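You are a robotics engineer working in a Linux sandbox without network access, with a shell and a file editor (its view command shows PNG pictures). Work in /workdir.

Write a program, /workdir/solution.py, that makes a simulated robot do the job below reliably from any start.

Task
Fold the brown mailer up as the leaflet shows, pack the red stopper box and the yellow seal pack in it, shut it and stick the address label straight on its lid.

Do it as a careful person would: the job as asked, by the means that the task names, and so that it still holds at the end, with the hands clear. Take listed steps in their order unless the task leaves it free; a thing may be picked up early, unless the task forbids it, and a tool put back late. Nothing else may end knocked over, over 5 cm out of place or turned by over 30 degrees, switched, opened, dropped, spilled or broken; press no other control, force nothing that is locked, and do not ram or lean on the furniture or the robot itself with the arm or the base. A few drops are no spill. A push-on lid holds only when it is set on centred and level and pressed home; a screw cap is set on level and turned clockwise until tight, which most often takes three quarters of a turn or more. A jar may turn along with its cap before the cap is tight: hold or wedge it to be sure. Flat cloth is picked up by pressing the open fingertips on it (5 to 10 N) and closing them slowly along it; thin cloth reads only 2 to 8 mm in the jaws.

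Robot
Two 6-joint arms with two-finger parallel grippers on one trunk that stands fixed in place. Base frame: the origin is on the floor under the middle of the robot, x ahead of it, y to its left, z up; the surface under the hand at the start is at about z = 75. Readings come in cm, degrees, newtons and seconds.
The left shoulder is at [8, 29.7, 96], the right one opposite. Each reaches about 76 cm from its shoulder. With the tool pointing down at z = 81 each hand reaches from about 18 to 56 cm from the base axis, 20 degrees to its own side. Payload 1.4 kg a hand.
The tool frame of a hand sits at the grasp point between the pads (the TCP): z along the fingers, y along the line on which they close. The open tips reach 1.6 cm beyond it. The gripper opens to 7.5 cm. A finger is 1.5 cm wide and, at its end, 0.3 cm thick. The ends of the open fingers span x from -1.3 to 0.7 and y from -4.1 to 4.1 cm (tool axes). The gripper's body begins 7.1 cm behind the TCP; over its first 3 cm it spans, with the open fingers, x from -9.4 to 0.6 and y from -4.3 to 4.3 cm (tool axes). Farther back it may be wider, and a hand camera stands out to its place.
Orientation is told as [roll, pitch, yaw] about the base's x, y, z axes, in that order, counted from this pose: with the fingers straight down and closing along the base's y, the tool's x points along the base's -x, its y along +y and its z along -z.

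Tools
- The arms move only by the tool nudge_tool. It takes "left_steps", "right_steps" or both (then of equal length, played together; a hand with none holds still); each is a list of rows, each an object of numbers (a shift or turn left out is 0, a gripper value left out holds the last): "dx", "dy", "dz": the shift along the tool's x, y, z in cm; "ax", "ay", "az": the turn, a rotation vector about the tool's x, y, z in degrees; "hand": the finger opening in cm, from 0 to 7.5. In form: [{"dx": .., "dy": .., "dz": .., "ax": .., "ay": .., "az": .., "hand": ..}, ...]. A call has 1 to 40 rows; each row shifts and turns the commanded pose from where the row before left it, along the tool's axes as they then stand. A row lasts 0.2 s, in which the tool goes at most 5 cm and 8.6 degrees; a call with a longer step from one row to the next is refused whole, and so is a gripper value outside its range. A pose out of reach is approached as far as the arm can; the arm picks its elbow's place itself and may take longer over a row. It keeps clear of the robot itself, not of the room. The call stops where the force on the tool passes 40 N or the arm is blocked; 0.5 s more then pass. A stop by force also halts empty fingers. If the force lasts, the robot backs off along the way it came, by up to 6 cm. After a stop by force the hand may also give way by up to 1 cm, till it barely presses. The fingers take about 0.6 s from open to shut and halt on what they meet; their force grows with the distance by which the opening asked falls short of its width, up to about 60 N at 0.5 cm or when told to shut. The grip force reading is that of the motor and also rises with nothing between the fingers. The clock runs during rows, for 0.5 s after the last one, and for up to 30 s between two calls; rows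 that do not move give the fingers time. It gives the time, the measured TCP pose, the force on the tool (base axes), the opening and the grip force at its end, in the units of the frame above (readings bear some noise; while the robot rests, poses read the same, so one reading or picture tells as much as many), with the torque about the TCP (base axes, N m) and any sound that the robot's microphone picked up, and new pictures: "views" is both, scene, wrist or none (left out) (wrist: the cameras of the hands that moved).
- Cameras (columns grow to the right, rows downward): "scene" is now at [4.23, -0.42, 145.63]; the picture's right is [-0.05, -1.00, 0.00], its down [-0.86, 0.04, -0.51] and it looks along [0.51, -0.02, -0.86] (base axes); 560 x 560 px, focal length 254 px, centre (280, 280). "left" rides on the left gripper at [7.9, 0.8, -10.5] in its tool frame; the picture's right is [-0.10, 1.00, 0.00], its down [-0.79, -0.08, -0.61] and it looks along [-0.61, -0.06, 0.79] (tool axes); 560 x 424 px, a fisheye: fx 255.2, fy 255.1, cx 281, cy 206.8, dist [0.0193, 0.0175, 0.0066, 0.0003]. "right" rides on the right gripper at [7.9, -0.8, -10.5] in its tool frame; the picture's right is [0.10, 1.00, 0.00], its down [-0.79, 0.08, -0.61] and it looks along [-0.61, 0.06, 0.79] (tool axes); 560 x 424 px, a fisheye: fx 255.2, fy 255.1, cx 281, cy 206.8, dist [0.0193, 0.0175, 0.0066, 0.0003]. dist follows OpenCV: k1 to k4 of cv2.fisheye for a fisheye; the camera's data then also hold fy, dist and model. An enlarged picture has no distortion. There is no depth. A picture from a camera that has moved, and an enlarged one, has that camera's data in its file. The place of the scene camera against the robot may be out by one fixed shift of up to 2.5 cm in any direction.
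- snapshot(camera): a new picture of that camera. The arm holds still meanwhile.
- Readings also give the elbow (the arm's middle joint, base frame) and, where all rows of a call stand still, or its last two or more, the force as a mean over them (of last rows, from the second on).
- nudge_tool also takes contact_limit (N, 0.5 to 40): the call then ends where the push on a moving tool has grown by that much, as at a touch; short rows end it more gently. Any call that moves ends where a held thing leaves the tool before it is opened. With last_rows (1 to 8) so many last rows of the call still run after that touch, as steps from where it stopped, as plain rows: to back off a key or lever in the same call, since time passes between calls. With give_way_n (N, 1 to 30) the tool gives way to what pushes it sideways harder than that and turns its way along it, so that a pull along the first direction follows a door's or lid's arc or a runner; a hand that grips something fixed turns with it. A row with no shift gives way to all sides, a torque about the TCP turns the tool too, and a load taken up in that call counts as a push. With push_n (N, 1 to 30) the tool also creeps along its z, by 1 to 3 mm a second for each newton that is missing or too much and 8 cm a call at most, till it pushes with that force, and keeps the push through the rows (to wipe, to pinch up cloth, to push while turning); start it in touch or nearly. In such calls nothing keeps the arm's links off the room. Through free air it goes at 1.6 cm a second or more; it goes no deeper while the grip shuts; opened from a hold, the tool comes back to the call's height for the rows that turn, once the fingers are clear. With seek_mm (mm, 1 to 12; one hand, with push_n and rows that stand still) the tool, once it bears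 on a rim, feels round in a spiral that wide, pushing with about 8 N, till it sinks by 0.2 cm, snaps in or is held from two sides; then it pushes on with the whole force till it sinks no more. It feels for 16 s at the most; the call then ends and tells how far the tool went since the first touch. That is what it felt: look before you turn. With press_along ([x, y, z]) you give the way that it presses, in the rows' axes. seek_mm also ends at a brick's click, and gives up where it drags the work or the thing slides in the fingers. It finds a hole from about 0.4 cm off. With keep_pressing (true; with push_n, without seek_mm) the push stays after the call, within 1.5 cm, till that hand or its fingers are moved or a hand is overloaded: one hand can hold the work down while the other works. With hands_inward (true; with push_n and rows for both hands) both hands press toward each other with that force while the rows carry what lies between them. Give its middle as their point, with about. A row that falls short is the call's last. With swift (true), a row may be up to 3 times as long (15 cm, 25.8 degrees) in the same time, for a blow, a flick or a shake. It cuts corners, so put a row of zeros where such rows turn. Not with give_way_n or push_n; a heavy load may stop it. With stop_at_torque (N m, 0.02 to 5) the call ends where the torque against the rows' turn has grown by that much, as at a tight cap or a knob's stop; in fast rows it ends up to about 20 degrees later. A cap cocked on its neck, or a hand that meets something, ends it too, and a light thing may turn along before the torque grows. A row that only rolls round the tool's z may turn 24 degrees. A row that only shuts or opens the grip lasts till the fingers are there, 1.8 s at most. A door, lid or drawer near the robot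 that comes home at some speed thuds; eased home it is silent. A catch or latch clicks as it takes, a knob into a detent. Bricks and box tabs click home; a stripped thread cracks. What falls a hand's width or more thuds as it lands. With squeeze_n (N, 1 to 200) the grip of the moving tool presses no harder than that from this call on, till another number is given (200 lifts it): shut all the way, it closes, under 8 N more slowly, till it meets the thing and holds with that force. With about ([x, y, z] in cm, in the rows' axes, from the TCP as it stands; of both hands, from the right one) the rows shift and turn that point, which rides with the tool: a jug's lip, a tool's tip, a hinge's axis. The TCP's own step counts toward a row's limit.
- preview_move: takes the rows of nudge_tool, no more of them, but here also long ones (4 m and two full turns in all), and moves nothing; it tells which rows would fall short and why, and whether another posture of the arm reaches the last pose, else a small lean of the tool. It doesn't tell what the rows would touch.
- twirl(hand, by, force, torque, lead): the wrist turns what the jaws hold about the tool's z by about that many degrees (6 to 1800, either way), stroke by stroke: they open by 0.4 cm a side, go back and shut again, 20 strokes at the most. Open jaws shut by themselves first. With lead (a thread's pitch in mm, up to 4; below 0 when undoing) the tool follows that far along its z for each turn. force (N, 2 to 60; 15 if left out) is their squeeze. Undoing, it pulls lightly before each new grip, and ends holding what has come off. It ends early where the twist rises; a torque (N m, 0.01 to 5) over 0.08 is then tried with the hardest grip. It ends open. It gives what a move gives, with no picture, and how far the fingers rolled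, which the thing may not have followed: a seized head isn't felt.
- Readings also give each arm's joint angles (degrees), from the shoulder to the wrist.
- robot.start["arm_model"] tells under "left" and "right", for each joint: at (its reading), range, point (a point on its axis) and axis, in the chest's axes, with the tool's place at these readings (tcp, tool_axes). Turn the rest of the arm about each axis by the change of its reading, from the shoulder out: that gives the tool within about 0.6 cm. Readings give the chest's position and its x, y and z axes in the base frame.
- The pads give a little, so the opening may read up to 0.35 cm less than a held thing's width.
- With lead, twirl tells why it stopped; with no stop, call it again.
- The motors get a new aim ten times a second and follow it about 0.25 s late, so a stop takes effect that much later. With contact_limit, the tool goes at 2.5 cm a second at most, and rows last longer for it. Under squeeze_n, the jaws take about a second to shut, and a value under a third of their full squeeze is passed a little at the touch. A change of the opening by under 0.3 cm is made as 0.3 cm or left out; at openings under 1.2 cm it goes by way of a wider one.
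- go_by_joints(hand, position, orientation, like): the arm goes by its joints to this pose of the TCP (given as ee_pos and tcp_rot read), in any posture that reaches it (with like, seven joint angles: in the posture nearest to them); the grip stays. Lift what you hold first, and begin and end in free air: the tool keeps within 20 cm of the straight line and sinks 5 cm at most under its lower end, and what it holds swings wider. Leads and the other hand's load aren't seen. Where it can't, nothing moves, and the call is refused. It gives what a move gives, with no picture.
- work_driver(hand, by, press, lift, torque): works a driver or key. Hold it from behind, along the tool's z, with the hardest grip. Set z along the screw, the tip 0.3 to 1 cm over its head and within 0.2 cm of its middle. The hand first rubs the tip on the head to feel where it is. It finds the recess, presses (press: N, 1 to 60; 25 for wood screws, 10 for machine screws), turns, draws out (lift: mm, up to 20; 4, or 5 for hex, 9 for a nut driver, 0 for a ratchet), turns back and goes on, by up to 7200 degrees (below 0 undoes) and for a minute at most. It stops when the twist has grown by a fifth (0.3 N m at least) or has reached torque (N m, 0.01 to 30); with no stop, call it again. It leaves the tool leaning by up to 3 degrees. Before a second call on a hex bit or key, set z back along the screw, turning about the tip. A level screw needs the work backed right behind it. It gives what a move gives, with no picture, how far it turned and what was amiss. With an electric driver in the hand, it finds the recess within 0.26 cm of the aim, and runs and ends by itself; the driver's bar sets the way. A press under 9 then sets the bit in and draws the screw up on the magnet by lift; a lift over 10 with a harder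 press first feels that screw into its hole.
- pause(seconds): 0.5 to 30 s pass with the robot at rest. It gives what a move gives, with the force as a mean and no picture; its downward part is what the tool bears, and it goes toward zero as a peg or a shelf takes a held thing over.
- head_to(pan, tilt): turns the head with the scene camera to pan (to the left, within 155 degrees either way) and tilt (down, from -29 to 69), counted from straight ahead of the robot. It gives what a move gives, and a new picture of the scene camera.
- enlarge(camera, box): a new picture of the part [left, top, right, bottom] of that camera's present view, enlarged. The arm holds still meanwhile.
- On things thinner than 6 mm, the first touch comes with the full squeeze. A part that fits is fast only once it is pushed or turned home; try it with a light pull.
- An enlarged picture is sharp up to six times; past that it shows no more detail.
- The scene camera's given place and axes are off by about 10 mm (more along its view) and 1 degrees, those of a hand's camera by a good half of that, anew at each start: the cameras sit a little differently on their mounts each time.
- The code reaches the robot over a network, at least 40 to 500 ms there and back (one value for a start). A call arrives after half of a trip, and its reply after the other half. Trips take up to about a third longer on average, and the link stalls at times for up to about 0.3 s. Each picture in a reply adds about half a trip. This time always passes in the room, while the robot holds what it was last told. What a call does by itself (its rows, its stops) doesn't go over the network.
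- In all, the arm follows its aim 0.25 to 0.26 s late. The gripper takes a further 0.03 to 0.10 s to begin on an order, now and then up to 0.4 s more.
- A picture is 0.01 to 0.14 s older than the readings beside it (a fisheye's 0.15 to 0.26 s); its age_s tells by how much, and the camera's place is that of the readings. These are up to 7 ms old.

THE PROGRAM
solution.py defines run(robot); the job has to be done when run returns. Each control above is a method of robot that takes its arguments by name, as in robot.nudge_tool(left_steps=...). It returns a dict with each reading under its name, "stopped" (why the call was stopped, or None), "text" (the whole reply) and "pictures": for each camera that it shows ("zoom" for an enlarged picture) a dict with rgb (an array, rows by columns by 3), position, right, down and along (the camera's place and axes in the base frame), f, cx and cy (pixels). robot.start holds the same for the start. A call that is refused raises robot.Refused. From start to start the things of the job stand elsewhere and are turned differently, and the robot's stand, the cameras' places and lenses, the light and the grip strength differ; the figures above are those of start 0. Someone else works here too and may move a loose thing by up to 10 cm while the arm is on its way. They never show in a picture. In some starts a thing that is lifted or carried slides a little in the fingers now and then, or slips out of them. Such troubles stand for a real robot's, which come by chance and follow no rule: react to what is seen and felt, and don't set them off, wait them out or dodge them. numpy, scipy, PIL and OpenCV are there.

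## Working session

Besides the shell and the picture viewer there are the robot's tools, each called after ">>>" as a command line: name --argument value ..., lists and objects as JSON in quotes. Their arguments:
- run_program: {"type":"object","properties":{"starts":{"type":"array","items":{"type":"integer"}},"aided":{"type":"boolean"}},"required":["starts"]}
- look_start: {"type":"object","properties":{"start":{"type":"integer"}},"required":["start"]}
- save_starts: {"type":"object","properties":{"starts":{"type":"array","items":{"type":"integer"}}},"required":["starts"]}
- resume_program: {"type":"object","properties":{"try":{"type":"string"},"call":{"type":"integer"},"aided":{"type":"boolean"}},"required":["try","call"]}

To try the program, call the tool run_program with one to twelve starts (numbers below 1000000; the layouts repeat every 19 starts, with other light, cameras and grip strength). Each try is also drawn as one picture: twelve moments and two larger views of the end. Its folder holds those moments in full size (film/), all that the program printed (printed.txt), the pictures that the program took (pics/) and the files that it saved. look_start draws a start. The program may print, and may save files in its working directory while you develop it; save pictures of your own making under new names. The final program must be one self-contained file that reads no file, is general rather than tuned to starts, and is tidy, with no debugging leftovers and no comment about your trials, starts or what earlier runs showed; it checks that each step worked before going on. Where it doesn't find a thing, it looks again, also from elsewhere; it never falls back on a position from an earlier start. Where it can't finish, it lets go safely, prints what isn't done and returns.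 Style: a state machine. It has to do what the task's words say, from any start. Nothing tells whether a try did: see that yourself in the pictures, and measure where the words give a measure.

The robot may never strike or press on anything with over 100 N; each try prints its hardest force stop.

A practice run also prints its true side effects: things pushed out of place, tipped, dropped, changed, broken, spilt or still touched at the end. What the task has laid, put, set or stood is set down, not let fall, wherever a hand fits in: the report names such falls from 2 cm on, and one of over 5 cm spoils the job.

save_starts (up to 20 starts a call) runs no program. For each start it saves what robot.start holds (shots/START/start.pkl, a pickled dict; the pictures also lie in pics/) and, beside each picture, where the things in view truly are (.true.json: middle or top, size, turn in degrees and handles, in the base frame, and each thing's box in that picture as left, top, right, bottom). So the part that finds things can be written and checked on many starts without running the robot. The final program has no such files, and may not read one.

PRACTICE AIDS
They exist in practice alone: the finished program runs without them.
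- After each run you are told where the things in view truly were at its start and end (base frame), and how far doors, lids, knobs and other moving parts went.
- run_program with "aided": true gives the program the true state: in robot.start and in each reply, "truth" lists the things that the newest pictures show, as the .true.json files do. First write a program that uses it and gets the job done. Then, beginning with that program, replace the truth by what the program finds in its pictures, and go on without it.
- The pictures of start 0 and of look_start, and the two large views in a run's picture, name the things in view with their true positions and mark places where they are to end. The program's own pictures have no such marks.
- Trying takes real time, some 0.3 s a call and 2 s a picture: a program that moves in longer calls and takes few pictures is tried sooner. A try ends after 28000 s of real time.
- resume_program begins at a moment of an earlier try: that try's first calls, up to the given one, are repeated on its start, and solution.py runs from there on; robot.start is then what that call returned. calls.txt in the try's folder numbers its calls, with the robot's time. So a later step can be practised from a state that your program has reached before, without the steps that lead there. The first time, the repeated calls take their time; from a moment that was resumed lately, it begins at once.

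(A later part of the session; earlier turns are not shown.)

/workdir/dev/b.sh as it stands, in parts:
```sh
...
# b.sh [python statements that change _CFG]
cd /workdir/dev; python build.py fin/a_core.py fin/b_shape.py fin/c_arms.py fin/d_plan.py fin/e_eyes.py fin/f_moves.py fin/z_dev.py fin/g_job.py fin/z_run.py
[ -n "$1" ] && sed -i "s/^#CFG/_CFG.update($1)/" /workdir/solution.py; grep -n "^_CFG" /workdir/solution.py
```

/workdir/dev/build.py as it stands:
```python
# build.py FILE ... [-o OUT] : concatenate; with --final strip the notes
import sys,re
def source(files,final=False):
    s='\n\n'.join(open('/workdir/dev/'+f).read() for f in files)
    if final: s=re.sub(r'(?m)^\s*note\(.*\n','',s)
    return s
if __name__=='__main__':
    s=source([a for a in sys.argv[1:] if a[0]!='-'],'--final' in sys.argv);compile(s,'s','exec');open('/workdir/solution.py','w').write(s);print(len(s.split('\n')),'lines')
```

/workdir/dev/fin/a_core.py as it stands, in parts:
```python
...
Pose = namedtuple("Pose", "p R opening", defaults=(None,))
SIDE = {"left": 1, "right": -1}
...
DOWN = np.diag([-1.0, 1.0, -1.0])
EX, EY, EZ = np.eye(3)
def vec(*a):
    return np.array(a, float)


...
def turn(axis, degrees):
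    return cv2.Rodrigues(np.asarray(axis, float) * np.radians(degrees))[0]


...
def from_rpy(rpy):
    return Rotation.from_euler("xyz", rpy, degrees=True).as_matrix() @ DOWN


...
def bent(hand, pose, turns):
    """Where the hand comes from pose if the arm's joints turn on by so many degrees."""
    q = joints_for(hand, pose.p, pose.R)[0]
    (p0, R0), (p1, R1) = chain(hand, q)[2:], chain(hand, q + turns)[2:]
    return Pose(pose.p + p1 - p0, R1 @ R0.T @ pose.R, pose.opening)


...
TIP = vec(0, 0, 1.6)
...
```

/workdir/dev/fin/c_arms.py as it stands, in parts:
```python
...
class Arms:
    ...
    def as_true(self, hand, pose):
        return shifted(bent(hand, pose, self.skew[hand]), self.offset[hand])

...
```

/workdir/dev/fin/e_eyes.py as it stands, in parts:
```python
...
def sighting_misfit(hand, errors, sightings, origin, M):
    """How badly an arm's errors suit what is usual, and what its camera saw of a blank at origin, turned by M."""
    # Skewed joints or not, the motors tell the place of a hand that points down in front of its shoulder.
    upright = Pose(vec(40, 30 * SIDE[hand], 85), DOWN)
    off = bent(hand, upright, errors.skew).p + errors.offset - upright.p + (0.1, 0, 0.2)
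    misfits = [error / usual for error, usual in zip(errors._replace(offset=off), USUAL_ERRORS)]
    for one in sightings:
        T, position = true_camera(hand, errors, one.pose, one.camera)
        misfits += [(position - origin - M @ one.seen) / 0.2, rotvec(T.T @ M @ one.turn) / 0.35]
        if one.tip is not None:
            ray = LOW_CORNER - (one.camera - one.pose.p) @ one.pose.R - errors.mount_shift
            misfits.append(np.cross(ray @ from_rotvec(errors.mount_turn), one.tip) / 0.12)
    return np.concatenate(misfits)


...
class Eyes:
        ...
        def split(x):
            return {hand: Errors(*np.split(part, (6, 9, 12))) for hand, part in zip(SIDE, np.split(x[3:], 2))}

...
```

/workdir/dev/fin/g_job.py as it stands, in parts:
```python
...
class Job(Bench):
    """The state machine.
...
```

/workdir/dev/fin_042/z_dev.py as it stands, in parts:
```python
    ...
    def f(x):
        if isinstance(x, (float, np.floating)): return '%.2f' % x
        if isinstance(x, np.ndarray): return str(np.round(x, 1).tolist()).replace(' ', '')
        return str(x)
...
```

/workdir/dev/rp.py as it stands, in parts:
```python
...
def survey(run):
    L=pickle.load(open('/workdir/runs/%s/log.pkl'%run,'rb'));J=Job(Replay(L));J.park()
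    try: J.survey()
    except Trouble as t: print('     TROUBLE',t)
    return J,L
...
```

```bash
cd /workdir/dev; cat fin/f_moves.py
```

```text
# A stroke is a speed (cm a row) and the poses that a hand passes at that speed.
CREASE = 1.6
EAR = 8.5
HINGE = vec(6.25, 0, 7.2)
LID, TUCK = 12.0, 6.56
SEATS = {"yellow seal pack": -3.3, "red stopper box": 3.1}
POSTURES = (((38, 8, 10), (0, 30, 15)), ((33, 12, 10), (-60, 0, 0)), ((40, 10, 12), (90, 25, 0)),
            ((36, 10, 10), (0, 0, 22)), ((30, 4, 12), (0, 20, 0)))


def poses_of(strokes):
    return [pose for _, way in strokes for pose in way]


def arc(radius, angle, behind=0.0):
    """A point on a panel raised by angle, or that far behind its face: how far along the table, and how high."""
    a = np.radians(angle)
    return vec(radius * np.cos(a) + behind * np.sin(a), radius * np.sin(a) - behind * np.cos(a))


def hold_down(side, spot, lean, force, height=1.5):
    """The shut fingertips press on the flat card."""
    above, near, on = (side.tip((*spot, z), lean) for z in (9, height, CARD))
    return [(3, [above, near]), (0.6, [on, side.tip((*spot, CARD), lean, force=(0, 0, -force))])]


def peg_shove(hand, pair, start, goal):
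    """One of two fingertips that stand in notches of the flat blank and take it along over the table."""
    mine, other = pair if hand == "left" else pair[::-1]

    def peg(place, out=0.0, height=0.0, squeeze=0.0, down=0.0, toward=None):
        spot = peg_spot(mine, place, out)
        force = squeeze * unit(peg_spot(other, place, out) - spot) - down * EZ
        if toward is not None:
            force += 2.2 * unit(peg_spot(mine, toward) - spot + 1e-6)
        return pushing(hand, peg_pose(hand, spot + EZ * height), force, spot + EZ * height)

    places = between(start, goal)
    return [(2, [peg(start, 2.5, 5), peg(start, 2.5, 1.3)]),
            (0.6, [peg(start, 2.5, down=5), peg(start, squeeze=3.5, down=5)]),
            (1.2, [peg(b, squeeze=1, down=5.5, toward=2 * b - a) for a, b in zip(places, places[1:])]),
            (1.5, [peg(goal, 1, down=1), peg(goal, 1.5, 2), peg(goal, 1.5, 7)])]


def ear_hold(side, lean):
    return hold_down(side, (EAR, 5.5), (0, 15, lean), 15)


def ear_lift(side, lean, drag=5.0):
    """The outer fingertip comes along the table against a back ear's edge and drags it up."""
    def finger(w, z, out=7, force=None):
        return side.tip((EAR, w, z), (0, out, lean), 7.5, 1, force)

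    rising = [finger(*arc(5.6, a) + (9.48, 0.3), 7 - 0.6 * a, (0, *arc(-drag, a, -1))) for a in range(7, 43, 7)]
    return [(3, [finger(16.4, 9), finger(16.4, 1.3)]),
            (0.5, [finger(16.4, 0, force=(0, 0, -3)), finger(15.1, 0, force=(0, -drag, -3))]),
            (0.6, rising),
            (3, [finger(15.2, 5, -15), finger(17, 6), side.tip((EAR, 17.3, 4), (0, 35, lean))])]


def ear_fold(side, lean):
    """The shut fingertips go under a lifted back ear and lay it over flat, so that it springs back upright."""
    def tip(w, z, out=35, force=None):
        return side.tip((EAR, w, z), (0, out, lean), force=force)

    over = [tip(*arc(4.2, a, 0.3) + (9.48, 0.12), 35 - max(0, a - 110) / 2, (0, *arc(0, a, -1.5)))
            for a in range(20, 171, 15)]
    return [(3, [tip(17.3, 4), tip(16.6, 1.2)]),
            (1, [tip(16, 0.3), tip(13.7, 0.4), *over, *[tip(5.5, 0.8, 5, (0, 0, -3))] * 3]),
            (1.5, [tip(6, 3, 5), tip(9, 5, 10), tip(11, 9, 10)])]


def ear_grip(side, lean=25, wall=0):
    """The hand round an upright back ear, with the back wall at that angle."""
    u, z = arc(4.2, wall, -4.0)
    return Pose(side.at(6.15 + u, 9.48, z + 0.12), side.tool(0, 0, lean), 0)


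def wall_grip(side):
    """The hand round a finished side wall."""
    return side.tip((0, 9.5, 3), (0, 0, 32))


def from_above(pose):
    return [opened(shifted(pose, 6 * EZ), 4), opened(pose, 4)]


def nose_up(side, pose):
    """Where a hand that holds a back ear has lifted the front wall off the table."""
    return swung(pose, side.at(13, 0, 0), turn(side.M @ EY, 12))


def wall_finger(side, u, z, force=None):
    return side.tip((u, 2, z), (90, 0, 45, 20), 7.5, -1, force)


def wall_scoop(side):
    return [(3, [wall_finger(side, -15, 7)]),
            (1, [wall_finger(side, u, z) for u, z in ((-13.5, 1.5), (-11, 1.5), (-9.1, 1.7))])]


def wall_prop(side):
    """The finger under the front wall's edge stands its ground while the base is pressed down."""
    return [wall_finger(side, -9.1, 1.7, force) for force in ((0.7, 0, 1), (2.6, 0, 4.3))]


def front_hold(side):
    return hold_down(side, (-1.5, 5), (25, 25, 8), 18, 2.5)


def base_hold(side):
    return hold_down(side, (3, 2.5), (25, 20, 8), 20)


def wall_push(side, angle, radius=5.5, force=CREASE * 19 / 5.5, gap=0.0):
    """The near finger on the outer face of the front wall, which stands at angle."""
    (u, z), (fu, fz) = arc(radius, angle, gap + 0.3 + 1.2 * max(0, 1 - angle / 75)), arc(0, angle, -force)
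    return wall_finger(side, -6.15 - u, z + 0.12, (-fu, 0, fz))


def wall_start(side):
    """The finger under the front wall gives its crease a first bend."""
    return [(1, [wall_push(side, angle) for angle in (35, 48, 60, 75, 85, 85, 85)]),
            (1.5, [wall_push(side, angle, force=0) for angle in (60, 42)] + [wall_push(side, 36, force=0, gap=1)])]


def wall_fold(side, start, again=False):
    """The near finger lays the front wall over from start, presses it and lets it spring back."""
    over = [wall_push(side, angle) for angle in range(45, 136, 15) if angle > start]
    away = [wall_finger(side, u, z) for u, z in ((-2, 3), (-5, 5.5), (-8, 8))]
    return [(1, [wall_push(side, start, force=0, gap=1.5)] + over),
            (0.6, [wall_push(side, 162, 6, 25)] * 26 if again else [wall_push(side, 160, 6, 20)] * 12),
            (1.5, away + [side.tip((-8, 10, 13), (90, 20, 10), 7.5, -1)])]


def front_ear_fold(side, start):
    """The fingers gather a front ear from start, lay it against the front wall and bring it back square."""
    def pinch(angle, opening=0, radius=3.7, ahead=0, z=3.8):
        pose = side.tip((ahead - 6.15, 9.48 + radius, z), (-90, 0, 0), opening)
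        return swung(pose, side.at(-6.15, 9.48, 0), turn(EZ, -side.sign * angle))

    gather = ((6, 2.8, -1.4), (4.5, 3, -1), (3, 3.3, -0.5), (1.5, 3.6, 0), (0, 3.7, 0), (0, 3.7, 0))
    back = [pinch(angle) for angle in (145, 125, 105, 77, 88)]
    return [(3, [pinch(start, 7.5, 2.7, -1.8, 10), pinch(start, 7.5, 2.7, -1.8)]),
            (1, [pinch(start, *step) for step in gather]),
            (1, [pinch(angle) for angle in np.linspace(start, 161, 11)] + [pinch(161)] * 3),
            (1.5, back + [pinch(88, 3), pinch(88, 3, z=9)])]


def back_wall_at(side, grip, start, angle, down=6.0, slide=0.0):
    """The hand that took a back ear with the wall at start, once it has the wall at angle and the base held down."""
    hinge = side.at(6.15 + slide, 9.48, 0.12)
    pose = swung(shifted(grip, side.along(slide, 0, 0)), hinge, turn(side.M @ -EY, angle - start))
    lever = CREASE * 19 * min(1, angle / 14) / down
    return pushing(side.hand, pose, side.along(1.5 * (slide > 0), 0, -down), hinge - side.along(lever, 0, 0))


def leaned(side, pose, angle):
    """Where a hand that holds the mailer has lifted its other side by angle."""
    return swung(pose, side.at(0, 9.8, 0), turn(side.M @ EX, -side.sign * angle))


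def side_scoop(side):
    above, down, under = (side.tip((-0.5, w, z), (0, 40, 15)) for w, z in ((27, 8), (26, 2.5), (22.4, 3)))
    return [(3, [above]), (1.5, [down, under])]


def side_roll(side):
    """The inner finger raises a side flap and turns it over the ears while the outer one keeps the wall upright."""
    rising = ((19.7, 7.4, 42, 2, 0.7, 0.7), (15.8, 10.5, 45, 5, 1.3, 0), (12, 11.3, 45, 6.7, 1.5, -0.5),
              (8.7, 11, 45, 6.7, 1.7, -1))
    way = [side.tip((-0.5, w, z), (0, out, 32), opening, -1, (0, -inward, up)) for w, z, out, opening, inward, up in rising]
    way += [side.tip((-0.5, 10, z), (0, out, 32), opening, 1, (0, -4, -2))
            for z, out, opening in ((5.2, 45, 6.7), (5, 27, 6.1), (4.4, 8, 5.4))]
    return [(1, way)]


def side_clinch(side):
    """The fingers slide down both faces of the rolled wall and shut on it, low down."""
    down = [side.tip((u, 10, z), (0, 0, back), opening, 1, (0, -2, -3))
            for u, z, back, opening in ((-0.5, 3, 32, 4.8), (1.5, 1.7, 38, 4.6))]
    closing = [side.tip((1.5, 10, 1.9), (0, 0, 38), opening, 1) for opening in (3.5, 2.5, 1.5)]
    return [(0.8, down), (0.5, closing + [side.tip((1.5, 9.5, 1.9), (0, 0, 38))])]


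def palm(side, force, opening=0, z=1.2):
    """The gripper's body presses on the top of a side wall."""
    pose = side.tip((1.5, 9.5, z), (0, 0, 38), opening)
    return pushing(side.hand, pose, -force * EZ, pose.p + pose.R @ vec(0.6, 0, -7.1))


def packing_way(grasp, place, v):
    """Poses that bring an item from the left of the open box over its wall, past the lid's wing, to above its seat."""
    return [setting(grasp, vec(*put(vec(u, across, 0), place)[:2], place[2]), height)
            for u, across, height in ((-1.5, 24, 10.7), (-2.6, 20, 10.7), (-2.6, v, 10.7), (0.4, v, 9.2))]


def slant(angle):
    """The direction that leans from the upright toward the robot by angle, in the mailer's axes."""
    return vec(-np.sin(np.radians(angle)), 0, np.cos(np.radians(angle)))


def wing_grip(side, wing, lid, opening=0, down=0.0, askew=0):
    """The hand round a wing that is folded by wing, with the lid lowered by lid."""
    pose = swung(side.tip((6.25, 12.7, 15), (90, 27, 0), opening), side.at(6.25, 11.7, 0), turn(EZ, side.sign * askew))
    pose = swung(pose, side.at(6.25, 8.7, 0), turn(EZ, side.sign * wing))
    pose = swung(pose, side.at(*HINGE), turn(side.M @ EY, -lid))
    if not down:
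        return pose
    return pushing(side.hand, pose, -down * EZ, side.at(6.25 - min(1, lid / 14) * CREASE * 8.7 / down, 8.7, 7.2))


def wing_fold(side, wing, lid):
    """A hand takes its wing, folds it in and lowers the lid with it."""
    around = wing_grip(side, wing, lid, 7, askew=20)
    gather = [wing_grip(side, wing + 20 * share, lid, opening, askew=20 - 20 * share)
              for share, opening in ((0, 5), (0.3, 3), (0.6, 1.5), (1, 0), (1, 0))]
    return [(3, [backed(around, 6), around]),
            (3, gather),
            (1.2, [wing_grip(side, angle, 0, down=1.5) for angle in np.linspace(wing + 20, 95, 7)]),
            (1.0, [wing_grip(side, 95, angle, down=2.5) for angle in np.linspace(0, 49, 6)])]


LID_TOUCH = vec(0.4, 0, 1.6)


def on_lid(side, lid, force=0.0, gap=0.0):
    """The shut fingertips on the lid's outer face, pushing it down."""
    point = side.at(*HINGE + 8.5 * slant(lid) + (0.15 + gap) * slant(lid - 90) + 2 * EY)
    R = side.tool(0, 40, 0)
    push = force * (slant(lid + 90) - 0.35 * min(1, (90 - lid) / 30) * slant(lid))
    return pushing(side.hand, Pose(point - R @ LID_TOUCH, R, 0), side.along(*push), point)


def bracing(side, push=None, back=0.0, up=0.0):
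    """The side of the shut fingers lies behind and on the lid's hinge, against what the other hand pushes."""
    point, R = side.at(6.4 + back, 2, 7.3 + up), side.tool(30, 45, 3)
    pose = Pose(point - R @ vec(0.6, -0.7 * side.sign, -1.4), R, 0)
    return pose if push is None else pushing(side.hand, pose, side.along(-push, 0, -5), point)


def brace(side):
    return [(1.5, [bracing(side, None, 1, 5), bracing(side, None, 1.5, 0.5)]), (0.6, [bracing(side), bracing(side, 1.5)])]


def on_tuck(lid, tuck, along, gap=0.0):
    """A point on the tuck flap, or that far off its outer face, in the mailer's axes."""
    return HINGE + LID * slant(lid) + along * slant(lid + tuck) - gap * slant(lid + tuck + 90)


def tuck_start(side, lid, tuck):
    """The fingers take the tuck flap from the side and give its crease a first bend."""
    def pinch(lid, tuck, opening=0, force=0.0):
        along, out = side.along(*slant(lid + tuck)), side.along(0, 1, 0)
        R = axes(-0.26 * out - 0.97 * along, 0.97 * out - 0.26 * along)
        p = side.at(*on_tuck(lid, tuck, 5.2) + 3 * EY)
        return pushing(side.hand, Pose(p, R, opening), side.along(*-force * slant(135)), p)

    bend = [pinch(lid + (45 - lid) * x, tuck + (36 - tuck) * x, force=1.5 * min(1, 2 * x)) for x in np.linspace(0, 1, 5)]
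    return [(3, [backed(pinch(lid, tuck, 4), 6), pinch(lid, tuck, 4)]),
            (3, [pinch(lid, tuck)] * 4),
            (0.6, bend),
            (1.5, [pinch(45, 18), pinch(45, 18, 2), backed(pinch(45, 18, 2), 6)])]


def tuck_fold(side, lid, tuck):
    """The slanted edge of the shut fingers folds the tuck flap by its free edge, and so leaves the lid where it is."""
    def blade(lid, tuck, gap=0.0, lid_moment=0, share=0):
        lean = max(0, lid + tuck - 118)
        point = side.at(*on_tuck(lid, tuck, TUCK) + gap * slant(45 + lean) + EY)
        R = side.tool(0, 20, lean)
        across, a = 26 * share / TUCK, np.radians(max(tuck, 1))
        inward = np.clip((across * (TUCK + LID * np.cos(a)) - lid_moment) / (LID * np.sin(a)), 0, 14)
        force = across * slant(lid + tuck + 90) - inward * slant(lid + tuck)
        return pushing(side.hand, Pose(point - R @ vec(-2.6, 0, -0.4), R, 0), side.along(*force), point)

    steps = ((47, 22, 12, 0.35), (48, 32, 15, 0.8), (49, 42, 15, 1), (48, 55, 12, 1), (46, 70, 10, 1), (45, 85, 5, 1),
             (44, 100, 5, 1), (44, 103, 5, 1), (44, 103, 5, 1))
    return [(3, [blade(lid, tuck, 3), blade(lid, tuck, 0.5)]),
            (0.6, [blade(a, t, 0, moment, share) for a, t, moment, share in steps if t > tuck]),
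            (1.5, [blade(45, 80), blade(45, 60), blade(45, 45), blade(45, 45, 2)])]


TUCKED, TUCK_PUSH = 118, 5.35


def near_finger(side, point, lean, opening, force=(0, 0, 0), finger=-1):
    return side.tip(point - 1.5 * EY, (90, 0, lean, 25), opening, finger, force)


def tuck_spot(lid, tuck=TUCKED, gap=0.0):
    return on_tuck(lid, tuck, 4.3, 0.15 + gap)


def tuck_under(side, lid, tuck, goal):
    """The near finger pushes the tuck flap under the lid, which it brings to goal."""
    way = []
    for x in np.linspace(0, 1, 6):
        bent = tuck + (TUCKED - tuck) * x
        force = TUCK_PUSH * x * slant(goal + bent + 90) - 2 * np.sqrt(np.sin(3.14 * x)) * slant(goal + bent)
        way.append(near_finger(side, tuck_spot(lid + (goal - lid) * x, bent), 18 + 14 * x, 5.6, force))
    return [(3, [near_finger(side, tuck_spot(lid, tuck, gap), 18, 5.6) for gap in (4, 1)]), (0.6, way)]


def lid_home(side, start):
    """The far finger presses the lid down from start."""
    def far(lid, radius, lean, opening, force):
        point = HINGE + radius * slant(lid) + 0.15 * slant(lid - 90)
        return near_finger(side, point, lean, opening, force * slant(lid + 90) * (0.5, 1, 1), 1)

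    return [(0.5, [far(start + 1, 8, 30, 5, 6), far(start + 2, 8, 18, 6, 6), far(start + 4, 8.3, 10, 7.5, 6)]),
            (0.6, [far(80, 8.6, 8, 7.5, 7), far(90, 9, 5, 7.5, 8)] + [far(90, 9, 5, 7.5, 15)] * 5)]


Held = namedtuple("Held", "axes tip")


def label_pinch(label, azimuth, pitch, bite=2.1):
    """The hand round the label's free end, and how it then has the label: its axes in the tool's, and the fingertips."""
    M = turn(EZ, label[2])
    ahead = turn(EZ, azimuth) @ M[:, 0]
    level = axes(ahead, np.cross(EZ, ahead))
    R, tip = turn(level[:, 0], pitch) @ level, vec(bite - LABEL[0] / 2, -azimuth / 25, 0)
    return Pose(put(tip + EZ * FEEDER[2], label) - R @ TIP, R, 0), Held(level.T @ M, tip)


def label_take(label, pinch):
    ahead, along = unit(pinch.R[:, 2] * (1, 1, 0)), turn(EZ, label[2]) @ EX
    return [(3, [opened(shifted(pinch, -distance * ahead), 4.5) for distance in (4.5, 3)]),
            (1, [opened(pinch, 4.5)]),
            (0.5, [shifted(pinch, 2 * EZ - along)]),
            (1, [shifted(pinch, 6 * EZ - along)])]


def label_over(place, held, pitch, share, lift, opening=0):
    """The hand that has the label over the lid, far end down by pitch, with that share of its length drawn out."""
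    length = LABEL[0] / 2 - held.tip[0]
    tip = put(vec(LABEL[0] / 2 - share * length, held.tip[1] - 1.75, 7.5 + lift * length), place)
    R = turn(EZ, place[2]) @ turn(EY, pitch) @ held.axes.T
    return Pose(tip - R @ TIP, R, opening)


def label_shown(place, held):
    """Where the scene camera has the label in view, with the lid behind it."""
    return label_over(place, held, 22, 1.1, 0.8)


def label_lay(place, held):
    """The label's far end meets the lid first, and the rest is rolled onto it."""
    def at(share, lift, opening=0):
        return label_over(place, held, 35, share, lift, opening)

    return [(1.5, [at(0.82, 0.85)]),
            (0.5, [at(0.82, 0.57), at(0.93, 0.35), at(0.986, 0.14)]),
            (0.5, [at(0.986, 0.18, 1.3)] * 3 + [at(1.39, 0.18, 1.3)]),
            (3, [at(1.53, 1.1, 1.3)])]


def dab(side, u, v, force=6):
    """The shut fingertips press on a spot of the shut lid."""
    near, on = (side.tip((u, v, z), (70, 35, 5)) for z in (8.75, 7.5))
    return [near, on, side.tip((u, v, 7.5), (70, 35, 5), force=(0, 0, -force))]


def sides(place):
    return Side.of("left", place), Side.of("right", place)


def back_ear_needs(hand, lean, place):
    side, other = Side.of(hand, place), Side.of(OTHER[hand], place)
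    return [Need(hand, poses_of(ear_lift(side, lean) + ear_fold(side, lean)), poses_of(ear_hold(other, lean))),
            Need(hand, from_above(ear_grip(side)))]


def both_ears_needs(place):
    return [need for hand in SIDE for need in back_ear_needs(hand, 4, place)]


FRONT_WALL_WAYS = list(itertools.product(("right", "left"), (25, 35)))


def wall_fold_needs(hand, place):
    side, other = Side.of(hand, place), Side.of(OTHER[hand], place)
    return [Need(hand, poses_of(wall_fold(side, 36)), poses_of(base_hold(other)))]


def front_wall_needs(hand, lean, place):
    side, other = Side.of(hand, place), Side.of(OTHER[hand], place)
    grip = ear_grip(other, lean)
    return [Need(hand, poses_of(wall_scoop(side)), from_above(grip) + [nose_up(other, grip)]),
            Need(hand, poses_of(wall_start(side)), poses_of(front_hold(other))), *wall_fold_needs(hand, place)]


def front_ears_needs(place):
    left, right = sides(place)
    grip = ear_grip(left, -2)
    return [Need("left", poses_of(front_ear_fold(left, 10))[::3], from_above(ear_grip(right, 8))),
            Need("right", poses_of(front_ear_fold(right, 10))[::3], from_above(grip)),
            Need("right", from_above(ear_grip(right, 5, 37)), [back_wall_at(left, grip, 0, 38)])]


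def side_needs(hand, grip, tilt, place):
    side, other = Side.of(hand, place), Side.of(OTHER[hand], place)
    return [Need(hand, poses_of(side_scoop(side)), [leaned(other, grip, tilt)]),
            Need(hand, poses_of(side_roll(side) + side_clinch(side)) + [palm(side, 14)], [grip])]


def left_side_needs(place):
    right = Side.of("right", place)
    return side_needs("left", back_wall_at(right, ear_grip(right, 5, 37), 37, 88, 4), 15, place)


def right_side_needs(place):
    return side_needs("right", wall_grip(Side.of("left", place)), 20, place)


def lid_needs(place):
    left, right = sides(place)
    closing = tuck_start(right, 45, 0) + tuck_fold(right, 45, 12) + tuck_under(right, 44, 50, 44) + lid_home(right, 67)
    return [Need("left", poses_of(wing_fold(left, 0, 0))[::2] + [on_lid(left, lid, 4) for lid in (47, 66)]),
            Need("right", poses_of(wing_fold(right, 0, 0))[::2]),
            Need("right", poses_of(closing)[::3], poses_of(brace(left))),
            Need("left", [pose for v in SEATS.values() for pose in packing_way(PACKING[0], place, v)[1:]]),
            Need("right", poses_of(label_lay(place, label_pinch(place, 35, 20)[1])), dab(left, 2, -0.5))]
```

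```bash
cd /workdir/dev; cat > /tmp/c5.py <<'E'
import sys;ARG=sys.argv[1:];sys.argv=sys.argv[:1]
exec(open('/workdir/dev/rp.py').read().split("if __name__")[0])
SHOW=('calibrated',)
Job.plan=lambda s:None
CAL={}
for run in ARG:
    J,L=survey(run);A=J.arms;out=[];CAL[run]=(A.skew,A.offset)
    for n,a,r in L:
        if n!='nudge_tool': continue
        for h in SIDE:
            if h+'_steps' in a and r[h+'_opening']<.1 and abs(r[h+'_ft_force'][2])>8:
                P=Pose(np.array(r[h+'_ee_pos']),from_rpy(r[h+'_tcp_rot']));T=A.as_true(h,P)
                z=lambda P:min((P.p+P.R@vec(x,0,1.6))[2] for x in(-.6,.6))-75
                if z(P)<2: out.append('%s %.2f/%.2f(%d)'%(h[0],z(P),z(T),np.degrees(np.arccos(-P.R[2,2]))))
    print(run,' '.join(out[:7]),flush=True)
pickle.dump(CAL,open('/tmp/CAL_%s.pkl'%ARG[0],'wb'))
E
(python /tmp/c5.py 042_start381 042_start382 042_start384 042_start387 042_start389 > /tmp/o1 2>&1 &  python /tmp/c5.py 042_start390 042_start391 042_start392 042_start393 042_start397 > /tmp/o2 2>&1; wait); cat /tmp/o1 /tmp/o2
```

```text
     calibrated left [0.5,0.0,0.0,4.0,1.4,0.1] [1.5,-0.0,-0.5] [0.2,0.4,0.0] [0.2,0.1,0.3] [-0.4,-0.8,0.6] 2.13
     calibrated right [-0.2,-0.0,0.0,0.9,-0.9,0.5] [0.3,-0.2,-0.3] [0.1,0.6,-0.0] [-1.0,0.0,0.8] [-0.4,-0.8,0.6] 2.13
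042_start381 r 0.10/-0.05(14) l 0.44/-0.29(18) l 0.61/-0.33(30) l 0.49/-0.38(25)
     calibrated left [-0.3,-0.0,0.0,2.6,-0.7,-1.0] [1.0,0.1,-0.4] [-0.3,-0.1,0.1] [-0.4,0.1,0.6] [1.2,0.8,-0.2] 1.73
     calibrated right [0.2,-0.0,0.0,-1.6,0.8,-0.8] [-0.8,0.0,-0.1] [-0.3,0.1,-0.1] [0.1,0.5,0.2] [1.2,0.8,-0.2] 1.73
042_start382 r 0.03/0.02(18) l 0.19/-0.21(16) l 0.31/-0.23(27) l 0.25/-0.27(22)
     calibrated left [-0.4,-0.0,-0.0,-6.5,0.5,1.0] [-2.9,-0.2,0.1] [0.1,-0.2,0.0] [0.4,-0.4,-0.3] [-1.5,-1.3,-0.2] 1.86
     calibrated right [-0.4,-0.0,0.0,3.4,-1.1,2.2] [1.3,-0.4,-0.5] [0.2,0.4,0.0] [0.3,-0.1,0.1] [-1.5,-1.3,-0.2] 1.86
042_start384 r 0.60/-0.09(23) l -0.37/0.07(14)
     calibrated left [-0.2,-0.0,0.0,-3.3,1.1,0.9] [-1.5,-0.2,0.1] [-0.4,-0.2,0.0] [0.6,0.0,-0.3] [-0.3,-1.4,-0.5] 1.48
     calibrated right [0.3,-0.0,0.0,-0.8,2.4,-1.8] [-0.4,0.5,-0.1] [0.1,0.4,-0.1] [0.5,0.1,0.7] [-0.3,-1.4,-0.5] 1.48
042_start387 r 0.27/-0.12(16) l 0.14/-0.03(14) l -0.22/-0.11(24) l -0.20/-0.11(19)
     calibrated left [0.3,-0.0,0.0,0.5,-0.2,-3.4] [0.1,0.1,-0.2] [0.1,0.2,-0.0] [-0.2,0.5,-0.1] [-0.4,-1.3,0.2] 1.71
     calibrated right [-0.1,-0.0,0.0,-2.3,-0.3,0.3] [-1.0,-0.2,-0.1] [0.2,-0.2,0.0] [-0.1,-0.4,0.0] [-0.4,-1.3,0.2] 1.71
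042_start389 r 0.05/0.00(13) l 0.18/-0.13(15) l 0.18/-0.16(26) l 0.09/-0.23(21)
     calibrated left [-0.1,-0.0,-0.0,-1.6,-1.7,3.2] [-0.7,0.8,-0.1] [0.1,0.1,-0.0] [0.5,-0.1,-0.5] [-0.7,0.0,0.3] 1.78
     calibrated right [0.3,-0.0,0.0,0.8,0.9,-3.6] [0.2,0.3,-0.3] [0.1,0.1,-0.1] [-0.1,0.0,0.2] [-0.7,0.0,0.3] 1.78
042_start390 l -0.10/0.07(12) r 0.28/-0.16(16) l -0.26/-0.03(23) l -0.16/-0.02(18)
     calibrated left [-0.1,-0.0,0.0,3.2,0.8,2.5] [1.2,0.1,-0.5] [-0.1,-0.1,0.0] [-0.4,-0.1,-0.0] [-1.0,0.1,-0.3] 2.54
     calibrated right [-0.2,-0.0,0.1,-0.3,2.4,1.2] [-0.2,0.5,-0.2] [0.1,0.3,-0.1] [-0.1,-0.0,0.4] [-1.0,0.1,-0.3] 2.54
042_start391 r 0.29/-0.09(16) l 0.40/-0.27(23) l 0.41/-0.29(29) l 0.24/-0.42(24)
     calibrated left [0.2,0.0,0.1,2.7,-0.0,1.8] [1.1,0.3,-0.4] [-0.1,-0.1,-0.1] [-0.1,0.3,-0.1] [1.3,-0.3,0.6] 1.64
     calibrated right [-0.0,-0.0,-0.0,-3.5,0.4,0.9] [-1.6,0.0,0.0] [-0.0,-0.2,-0.1] [0.5,0.5,-0.0] [1.3,-0.3,0.6] 1.64
042_start392 
     calibrated left [0.3,-0.0,0.0,0.6,2.0,-0.9] [0.1,-0.3,-0.2] [0.1,-0.1,0.1] [0.1,0.1,0.1] [1.2,-0.6,-0.0] 1.34
     calibrated right [-0.2,-0.0,0.0,1.1,-1.1,2.5] [0.4,-0.5,-0.3] [-0.3,0.0,-0.0] [-0.4,0.1,0.5] [1.2,-0.6,-0.0] 1.34
042_start393 r 0.16/0.03(14) l 0.29/-0.16(17) r 0.24/0.03(26) r 0.24/0.01(21)
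     calibrated left [0.2,0.0,-0.0,-1.7,1.5,-0.4] [-0.8,-0.3,-0.0] [0.1,0.5,0.0] [0.3,-0.3,-0.0] [-2.6,0.7,0.3] 2.17
     calibrated right [-0.6,-0.0,-0.0,-1.2,-1.1,1.7] [-0.6,-0.1,-0.1] [0.1,0.5,0.1] [-0.3,-0.6,1.0] [-2.6,0.7,0.3] 2.17
042_start397 r -0.12/-0.05(18) l 0.17/-0.04(14) l 0.08/-0.04(26) l 0.02/-0.09(20)
```

```bash
cd /workdir/dev; cat > /tmp/ed.py <<'E'
def sub(f,a,b,n=1):
    s=open('/workdir/dev/fin/'+f).read(); assert s.count(a)>=1,(f,a); assert n!=1 or s.count(a)==1,(f,a,s.count(a)); open('/workdir/dev/fin/'+f,'w').write(s.replace(a,b))
E
python - <<'E'
exec(open('/tmp/ed.py').read())
sub('e_eyes.py','''    # Skewed joints or not, the motors tell the place of a hand that points down in front of its shoulder.
    upright = Pose(vec(40, 30 * SIDE[hand], 85), DOWN)
    off = bent(hand, upright, errors.skew).p + errors.offset - upright.p + (0.1, 0, 0.2)
''','''    # Skewed joints or not, the motors tell the place of fingertips that point down in front of their shoulder.
    upright = Pose(vec(40, 30 * SIDE[hand], 85), turn(EY, -5) @ DOWN)
    p, R, _ = bent(hand, upright, errors.skew)
    off = p + errors.offset - upright.p + (R - upright.R) @ TIP + (0.1, 0, 0.07)
''')
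E
sed -i "s/^SHOW=('calibrated',)/SHOW=()/" /tmp/c5.py
(python /tmp/c5.py 042_start381 042_start382 042_start384 042_start386 042_start387 042_start389 > /tmp/o1 2>&1 &  python /tmp/c5.py 042_start390 042_start391 042_start392 042_start393 042_start395 042_start397 > /tmp/o2 2>&1; wait); cat /tmp/o1 /tmp/o2; python /tmp/c4.py; cat /tmp/d4.py; cat ideal.py
```

```text
042_start381 r 0.10/0.08(14) l 0.44/-0.09(18) l 0.61/-0.14(30) l 0.49/-0.18(25)
042_start382 r 0.03/0.07(18) l 0.19/-0.03(16) l 0.31/-0.07(27) l 0.25/-0.11(22)
042_start384 r 0.60/0.09(23) l -0.37/-0.02(14)
042_start386 r 0.10/0.09(13)
042_start387 r 0.27/-0.05(16) l 0.14/-0.02(14) l -0.22/-0.11(24) l -0.20/-0.11(19)
042_start389 r 0.05/0.03(13) l 0.18/-0.02(15) l 0.18/-0.06(26) l 0.09/-0.13(21)
042_start390 l -0.10/0.12(12) r 0.28/-0.04(16) l -0.26/0.02(23) l -0.16/0.03(18)
042_start391 r 0.29/-0.00(16) l 0.40/-0.09(23) l 0.41/-0.11(29) l 0.24/-0.24(24)
042_start392 
042_start393 r 0.16/0.16(14) l 0.29/-0.05(17) r 0.24/0.15(26) r 0.24/0.14(21)
042_start395 
042_start397 r -0.12/0.01(18) l 0.17/0.01(14) l 0.08/0.00(26) l 0.02/-0.04(20)
044_start381 scene [ 0.07 -0.05  0.08] [-0.19 -0.02  0.67] 2.4s
    left [ 0.4  0.1  0.3  3.8  1.3 -0.5] [0.6 0.  0.  4.  1.4 0.2] mean [ 0.23 -0.03  0.03] max [0.36 0.22 0.06]
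    right [-0.2  0.  -0.1  1.1 -0.8  0.7] [-0.4 -0.   0.   1.1 -1.   0.3] mean [ 0.18 -0.07  0.14] max [0.31 0.26 0.16]
044_start384 scene [-0.11  0.12  0.82] [-0.2   0.17  0.85] 2.3s
    left [-0.6 -0.  -0.  -6.4  0.4  0.8] [-0.6 -0.  -0.  -6.4  0.5  1. ] mean [0.06 0.03 0.  ] max [0.09 0.05 0.02]
    right [-0.2  0.1  0.1  3.9 -0.8  1.8] [-0.3 -0.   0.   3.4 -1.1  2.2] mean [-0.01 -0.05  0.33] max [0.11 0.13 0.45]
044_start390 scene [-0.05  0.24 -0.02] [-0.17  0.32  0.14] 2.3s
    left [-0.6  0.   0.1 -1.2 -2.1  2.3] [-0.1 -0.  -0.  -1.5 -1.6  3. ] mean [-0.06 -0.15  0.11] max [0.25 0.3  0.2 ]
    right [ 0.2  0.   0.1  0.9  1.1 -3.6] [ 0.3 -0.   0.   0.9  1.  -3.7] mean [ 0.11 -0.09  0.08] max [0.13 0.12 0.09]
044_start391 scene [ 0.1  -0.09 -0.05] [ 0.12 -0.23  0.33] 2.3s
    left [ 0.2 -0.1  0.2  3.6  0.7  2.1] [ 0.  -0.1  0.   3.3  0.7  2.4] mean [-0.09  0.11  0.14] max [0.25 0.24 0.21]
    right [ 0.4 -0.1  0.1 -0.   3.1  2.3] [-0.3 -0.1  0.1 -0.4  2.4  1.5] mean [0.07 0.06 0.14] max [0.21 0.22 0.22]
044_start392 scene [ 0.06  0.16 -0.73] [-0.16  0.2  -0.48] 2.6s
    left [ 0.1  0.1  0.   3.4 -0.2  1.1] [0.3 0.  0.1 2.8 0.  1.8] mean [ 0.11 -0.08  0.09] max [0.27 0.21 0.2 ]
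    right [-0.3 -0.  -0.2 -3.1  0.5  0.8] [-0.2 -0.  -0.  -3.5  0.4  0.9] mean [ 0.09 -0.12  0.04] max [0.14 0.15 0.09]
import sys;ARG=sys.argv[1:];sys.argv=sys.argv[:1]
exec(open('/workdir/dev/rp.py').read().split("if __name__")[0])
np.set_printoptions(suppress=True,precision=1,linewidth=200)
run,a,b=ARG[0],int(ARG[1]),int(ARG[2])
L=pickle.load(open('/workdir/runs/%s/log.pkl'%run,'rb'));S=pickle.load(open('/workdir/runs/%s/states.pkl'%run,'rb'))
c0=max(c for c in S if c<=a);told={h:Pose(*p) for h,p in S[c0][1]['told'].items()}
for c in range(c0,b):
    n,k,r=L[c]
    for h in SIDE:
        for w in k.get(h+'_steps',[]):
            p=told[h];told[h]=Pose(p.p+p.R@vec(w['dx'],w['dy'],w['dz']),p.R@from_rotvec(vec(w['ax'],w['ay'],w['az'])))
    if c+1>=a and n=='nudge_tool':
        for h in SIDE:
            p,R=vec(*r[h+'_ee_pos']),from_rpy(r[h+'_tcp_rot'])
            if h+'_steps' in k or r['stopped']: print(c+1,h[0],'told',told[h].p,'off',p-told[h].p,'rot',rotvec(R@told[h].R.T),'F',vec(*r[h+'_ft_force']),'q',joints_for(h,*told[h][:2])[0],'STOP' if r['stopped'] else '')
    if r['stopped']: told={h:Pose(vec(*r[h+'_ee_pos']),from_rpy(r[h+'_tcp_rot'])) for h in SIDE}
"""Ideal-world dry run of the whole job: arms follow exactly, looks confirm the belief."""
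import sys,pickle,time,traceback;sys.path.insert(0,'/workdir/dev')
from build import source
from lay import layouts
exec(compile(source(['fin/%s.py'%f for f in 'a_core b_shape c_arms d_plan e_eyes f_moves g_job'.split()]),'/tmp/all.py','exec'))
open('/tmp/all.py','w').write(source(['fin/%s.py'%f for f in 'a_core b_shape c_arms d_plan e_eyes f_moves g_job'.split()]))
from guard import body_room,arm_room
VERB=0
def fmt(a): return ' '.join('%.1f'%x if isinstance(x,(float,np.floating)) else str(np.round(x,1).tolist()).replace(' ','') if isinstance(x,np.ndarray) else str(x) for x in a)
def note(*a):
    if VERB or a[0] in ('stations','aside','shove','TROUBLE','label grasp') or (a[0]=='route' and a[3]>1.5): print('    ',fmt(a))
class Ideal:
    class Refused(Exception): pass
    def __init__(s,r):
        s.cmd={h:Pose(vec(*r[h+'_ee_pos']),from_rpy(r[h+'_tcp_rot'])) for h in SIDE};s.open={h:7.5 for h in SIDE};s.t=0;s.job=None;s.low={};s.width=None;s.start=s.reply();s.calls=0
    def reply(s):
        r={'time':s.t,'stopped':None}
        for h in SIDE:
            p,R=s.cmd[h][:2];r.update({h+'_ee_pos':p.tolist(),h+'_tcp_rot':Rotation.from_matrix(R@DOWN).as_euler('xyz',degrees=True).tolist(),h+'_opening':max(s.open[h],s.width[1] if s.width and s.width[0]==h else .22),h+'_joint angles':[0]*7})
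        return r
    def preview_move(s,**k):
        (h,rr),=k.items();h=h.split('_')[0];p,R=s.cmd[h][:2]
        for w in rr: p=p+R@vec(w['dx'],w['dy'],w['dz']);R=R@from_rotvec(vec(w['ax'],w['ay'],w['az']))
        o=own_room(*pose_balls(h,Pose(p,R,4)),h);print('     preview %.1f'%o);return {'text':'fall short' if o<-1.2 else 'ok'}
    def worst(s,k,v):
        fr=[f.name for f in traceback.extract_stack() if f.filename=='/tmp/all.py' and f.name not in('call','play','move','go','work','run','reach')]
        key=(k,'/'.join(fr[:3]));s.low[key]=min(s.low.get(key,99),v)
    def nudge_tool(s,left_steps=None,right_steps=None,**k):
        rows={h:r for h,r in (('left',left_steps),('right',right_steps)) if r};n=len(next(iter(rows.values())));s.t+=.2*n+.5+.3;s.calls+=1
        assert n<=40 and all(len(r)==n for r in rows.values())
        for i in range(n):
            for h,rr in rows.items():
                w=rr[i];p,R=s.cmd[h][:2];dp=vec(*[w.get(k,0) for k in ('dx','dy','dz')]);dr=vec(*[w.get(k,0) for k in ('ax','ay','az')])
                assert np.linalg.norm(dp)<=5 and np.linalg.norm(dr)<=8.6 and 0<=w.get('hand',0)<=7.5,w
                s.cmd[h]=Pose(p+R@dp,R@from_rotvec(dr));s.open[h]=w.get('hand',s.open[h])
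                q,room=joints_for(h,*s.cmd[h][:2]);b=arm_balls(h,q,s.open[h])
                if room<2: s.worst('J'+h[0],room)
                o=own_room(*b,h)
                if o<-1.5: s.worst('body'+h[0],o)
                if s.job.room:
                    c=s.job.room.clearance(*b)
                    if c<.8: s.worst('fixed'+h[0],c)
                    for nm,it in s.job.items.items():
                        if not (s.job.load and s.job.load[0]==nm) and not any(f.name in('pick','set_down','set_on_table','put_in') for f in traceback.extract_stack()):
                            c=(cdist(b[0],item_points(it)).min(1)-b[1]).min()
                            if c<-.2: s.worst(nm[:3]+h[0],c)
            g=gap(*[pose_balls(h,opened(s.cmd[h],s.open[h])) for h in SIDE])
            if g<1: s.worst('arms',g)
        return s.reply()
LAY=layouts();ROOMS=pickle.load(open('/workdir/dev/rooms.pkl','rb'))
class Mock(Job):
    def survey(s):
        T=s.T;m=T['brown mailer'];s.room=None;s.shape=Shape(vec(*m['centre'][:2],75),turn(EZ,m['yaw']+90),{})
        s.eyes.sight=lambda *a:1
        for h in SIDE: s.sight(h)
        s.items={n:Item(vec(*T[n]['centre'][:2],wrap(2*T[n]['yaw'])/2),SIZES[n]) for n in SIZES};l=T['address label'];s.lab=lab=vec(*l['centre'][:2],wrap(l['yaw']+90))
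        if s.k in ROOMS: s.room=Room(s.arms,*ROOMS[s.k])
        else:
            feeder=vec(*put(vec(4.15,0,0),lab)[:2],lab[2]);s.room=Room(s.arms,rectangle({11:29,16:31,9:24}.get(s.k,17.5),84,-60,42),np.vstack([block_points(feeder,feeder[2],FEEDER),put(corners(LABEL,FEEDER[2]),lab)]))
        s.eyes.search=lambda f:lab;s.eyes.label_at=lambda *a:((0,0,0),.9 if s.arms.opening('right')<.3 and s.arms.aim('right').p[1]>-25 or s.stuck else 0);s.stuck=0
        t=time.time();s.plan();print('     plan %.1fs'%(time.time()-t));return s.fold_back_ears
    def look(s,ranges=()):
        s.arms.robot.t+=2
        c=s.room.clearance(put(s.card(),s.place)) if s.room else 9
        if c<1: s.arms.robot.worst('card',c)
    def find(s,n): s.arms.robot.t+=2;return s.items[n]
    def pick(s,n,h,g):
        g0=s.arms.grip
        def grip(*a): s.arms.robot.width=(h,s.items[n].size[1]);g0(*a)
        s.arms.grip=grip;super().pick(n,h,g);s.arms.grip=g0
    def set_down(s,*a): super().set_down(*a);s.arms.robot.width=None
    def seat_tabs(s,h,c): s.arms.clicks+=1;super().seat_tabs(h,c)
    def take_label(s): r=super().take_label();s.stuck=1;return r
    def tuck_in(s,h):
        p=s.arms.point;side=s.side('right');s.arms.point=lambda *a:side.at(*tuck_spot(sys._getframe(1).f_locals['lid'])) if 'lid' in sys._getframe(1).f_locals else p(*a);super().tuck_in(h);s.arms.point=p
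    def check_below(s,n,h): return s.items[n]
    def start_front_wall(s,h): print('     scoop',h,s.room.choose(FRONT_WALL_WAYS,front_wall_needs,s.stations['front wall']));super().start_front_wall(h)
if __name__=='__main__':
    VERB='-v' in sys.argv
    for k in [int(a) for a in sys.argv[1:] if a[0]!='-'] or range(19):
        t0=time.time();R=Ideal(pickle.load(open('/workdir/shots/%d/start.pkl'%k,'rb')));J=Mock(R);R.job=J;J.T=LAY[k];J.k=k;print('== layout',k,flush=True)
        try: J.run()
        except Exception: traceback.print_exc()
        print('     t %.0f calls %d cpu %.0f'%(R.t,R.calls,time.time()-t0),'; '.join('%s %s %.1f'%(*a,v) for a,v in R.low.items()),flush=True)
```

```bash
cd /workdir/runs; grep -v '^[0-9]*    \.' 042_start386/log.txt | grep -v "  T \|sight\|calibr" | head -40 | cut -c1-220; echo; grep -v '^[0-9]*    \.' 042_start393/log.txt | grep -v "  T \|sight\|calibr\|look" | grep -B2 -A1 "reach" | cut -c1-220 | head -70
```

```text
0 == survey 1 t 0.00
4 blank 0.83 0.72 [39.2,3.8,73.5] [-0.2,0.7,5.0]
6 route left 4 0
8 route left 4 0
13 route right 4 0
15 route right 4 0
19   look 0.78 [40.1,4.1,5.0]
21 label 1.07 [51.2,-23.0,-10.9] 0.97
23 item yellow seal pack [52.3,32.7,45.0] 1.80 0.80
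25 item red stopper box [20.4,20.9,-81.6] 2.80 0.62
25 stations [31.0,3.0,-5.0] [40.0,5.0,0.0] [37.0,2.0,5.0] [43.0,7.0,5.0] [39.0,2.0,5.0] [41.0,5.0,0.0]
25 == fold_back_ears 1 t 51.50
27   look 0.78 [38.5,2.3,5.0] left back ear 0 right back ear 2
28 item yellow seal pack [52.3,32.7,43.4] 1.80 0.81
29 item red stopper box [20.4,20.9,-83.4] 2.80 0.61
31   look 0.76 [38.5,2.3,5.0]
34   look 0.76 [38.5,2.3,5.0]
39   look 0.87 [38.5,2.3,5.0] left back ear 14
43 == fold_back_ears 2 t 106.50
46   look 0.77 [38.5,2.3,5.0] left back ear 92 right back ear 2
47 item yellow seal pack [52.3,32.7,45.0] 1.80 0.81
48 item red stopper box [20.4,20.9,-83.4] 2.80 0.61
49   preview  cm and 0.0 degrees; no clear posture reaches the last pose from here; it does with the tool turned by [-1.0, 13.0, -8.0] degrees about the base axes)
50   preview 7 cm and 0.0 degrees; no clear posture reaches the last pose from here; it does with the tool turned by [2.0, 13.0, -8.0] degrees about the base axes)
51   preview every row is in reach
51 aside red stopper box ('left', Grasp(lean=30, back=0, askew=0, roll=-10, end=0)) [20.4,20.9,-83.4] [29.5,36.5,55.5]
52   !! stopped stopped in row 14 (left hand): the arm was blocked (arm near the robot's body); the commanded pose is now the measured one
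52 TROUBLE stopped in row 14 (left hand): the arm was blocked (arm near the robot's body); the commanded pose is now the measured one
57 anchored right [0.0,0.0,0.0]
59 anchored left [0.1,-0.1,-0.1]
59 == fold_back_ears 3 t 130.80
60   look 0.77 [38.5,2.3,5.0] left back ear 92 right back ear 2
61 item yellow seal pack [52.3,32.7,45.0] 1.80 0.80
62 item red stopper box [20.4,20.9,-83.4] 2.80 0.61
63   preview  cm and 0.0 degrees; no clear posture reaches the last pose from here; it does with the tool turned by [-1.0, 13.0, -8.0] degrees about the base axes)
64   preview 8 cm and 0.0 degrees; no clear posture reaches the last pose from here; it does with the tool turned by [2.0, 13.0, -8.0] degrees about the base axes)
65   preview every row is in reach
65 aside red stopper box ('left', Grasp(lean=30, back=0, askew=0, roll=-10, end=0)) [20.4,20.9,-83.4] [29.5,36.5,55.5]
66   !! stopped stopped in row 14 (left hand): the arm was blocked (arm near the robot's body); the commanded pose is now the measured one
66 TROUBLE stopped in row 14 (left hand): the arm was blocked (arm near the robot's body); the commanded pose is now the measured one

97 item yellow seal pack [23.9,37.9,-60.0] 1.80 0.88
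98 item red stopper box [44.2,38.9,-26.6] 2.80 0.86
108   !! left hand out of reach, approached as far as the arm can row 1 (row 1: the arm would meet the robot's body; short by 0.9 cm and 0.0 degrees)
108 TROUBLE a pose was out of reach
114   !! left hand out of reach, approached as far as the arm can row 1 (row 1: the arm would meet the robot's body; short by 0.8 cm and 0.0 degrees)
118 anchored left [-0.1,0.1,-0.1]
--
120 item yellow seal pack [23.9,37.9,-60.0] 1.80 0.88
121 item red stopper box [44.2,38.9,-26.6] 2.80 0.86
129   !! left hand out of reach, approached as far as the arm can row 2 (row 2: the arm would meet the robot's body; short by 0.9 cm and 0.0 degrees)
129 TROUBLE a pose was out of reach
135   !! left hand out of reach, approached as far as the arm can row 4 (row 4: the arm would meet the robot's body; short by 0.7 cm and 0.0 degrees)
139 anchored left [-0.0,-0.0,-0.1]
--
141 item yellow seal pack [23.9,37.9,-60.0] 1.80 0.88
142 item red stopper box [44.2,38.9,-26.6] 2.80 0.86
150   !! left hand out of reach, approached as far as the arm can row 3 (row 3: the arm would meet the robot's body; short by 0.9 cm and 0.0 degrees)
150 TROUBLE a pose was out of reach
156   !! left hand out of reach, approached as far as the arm can row 3 (row 3: the arm would meet the robot's body; short by 0.5 cm and 0.0 degrees)
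160 anchored left [0.1,-0.1,0.1]
--
162 item yellow seal pack [23.9,37.9,-60.0] 1.80 0.88
163 item red stopper box [44.2,38.9,-26.6] 2.80 0.86
171   !! left hand out of reach, approached as far as the arm can row 3 (row 3: the arm would meet the robot's body; short by 0.4 cm and 0.0 degrees)
191 anchored left [0.0,-0.0,-0.1]
--
329 item yellow seal pack [23.9,37.9,-60.0] 1.80 0.88
329 seat yellow seal pack [-24.2,-14.6,23.7,34.5]
330   preview every row is in reach
332 below yellow seal pack [23.9,37.9,-60.0] [-0.8,0.4,0.0] 0.89
334   !! left hand out of reach, approached as far as the arm can row 2 (row 2: the arm would meet the robot's body; short by 0.9 cm and 0.0 degrees)
334 TROUBLE a pose was out of reach
```

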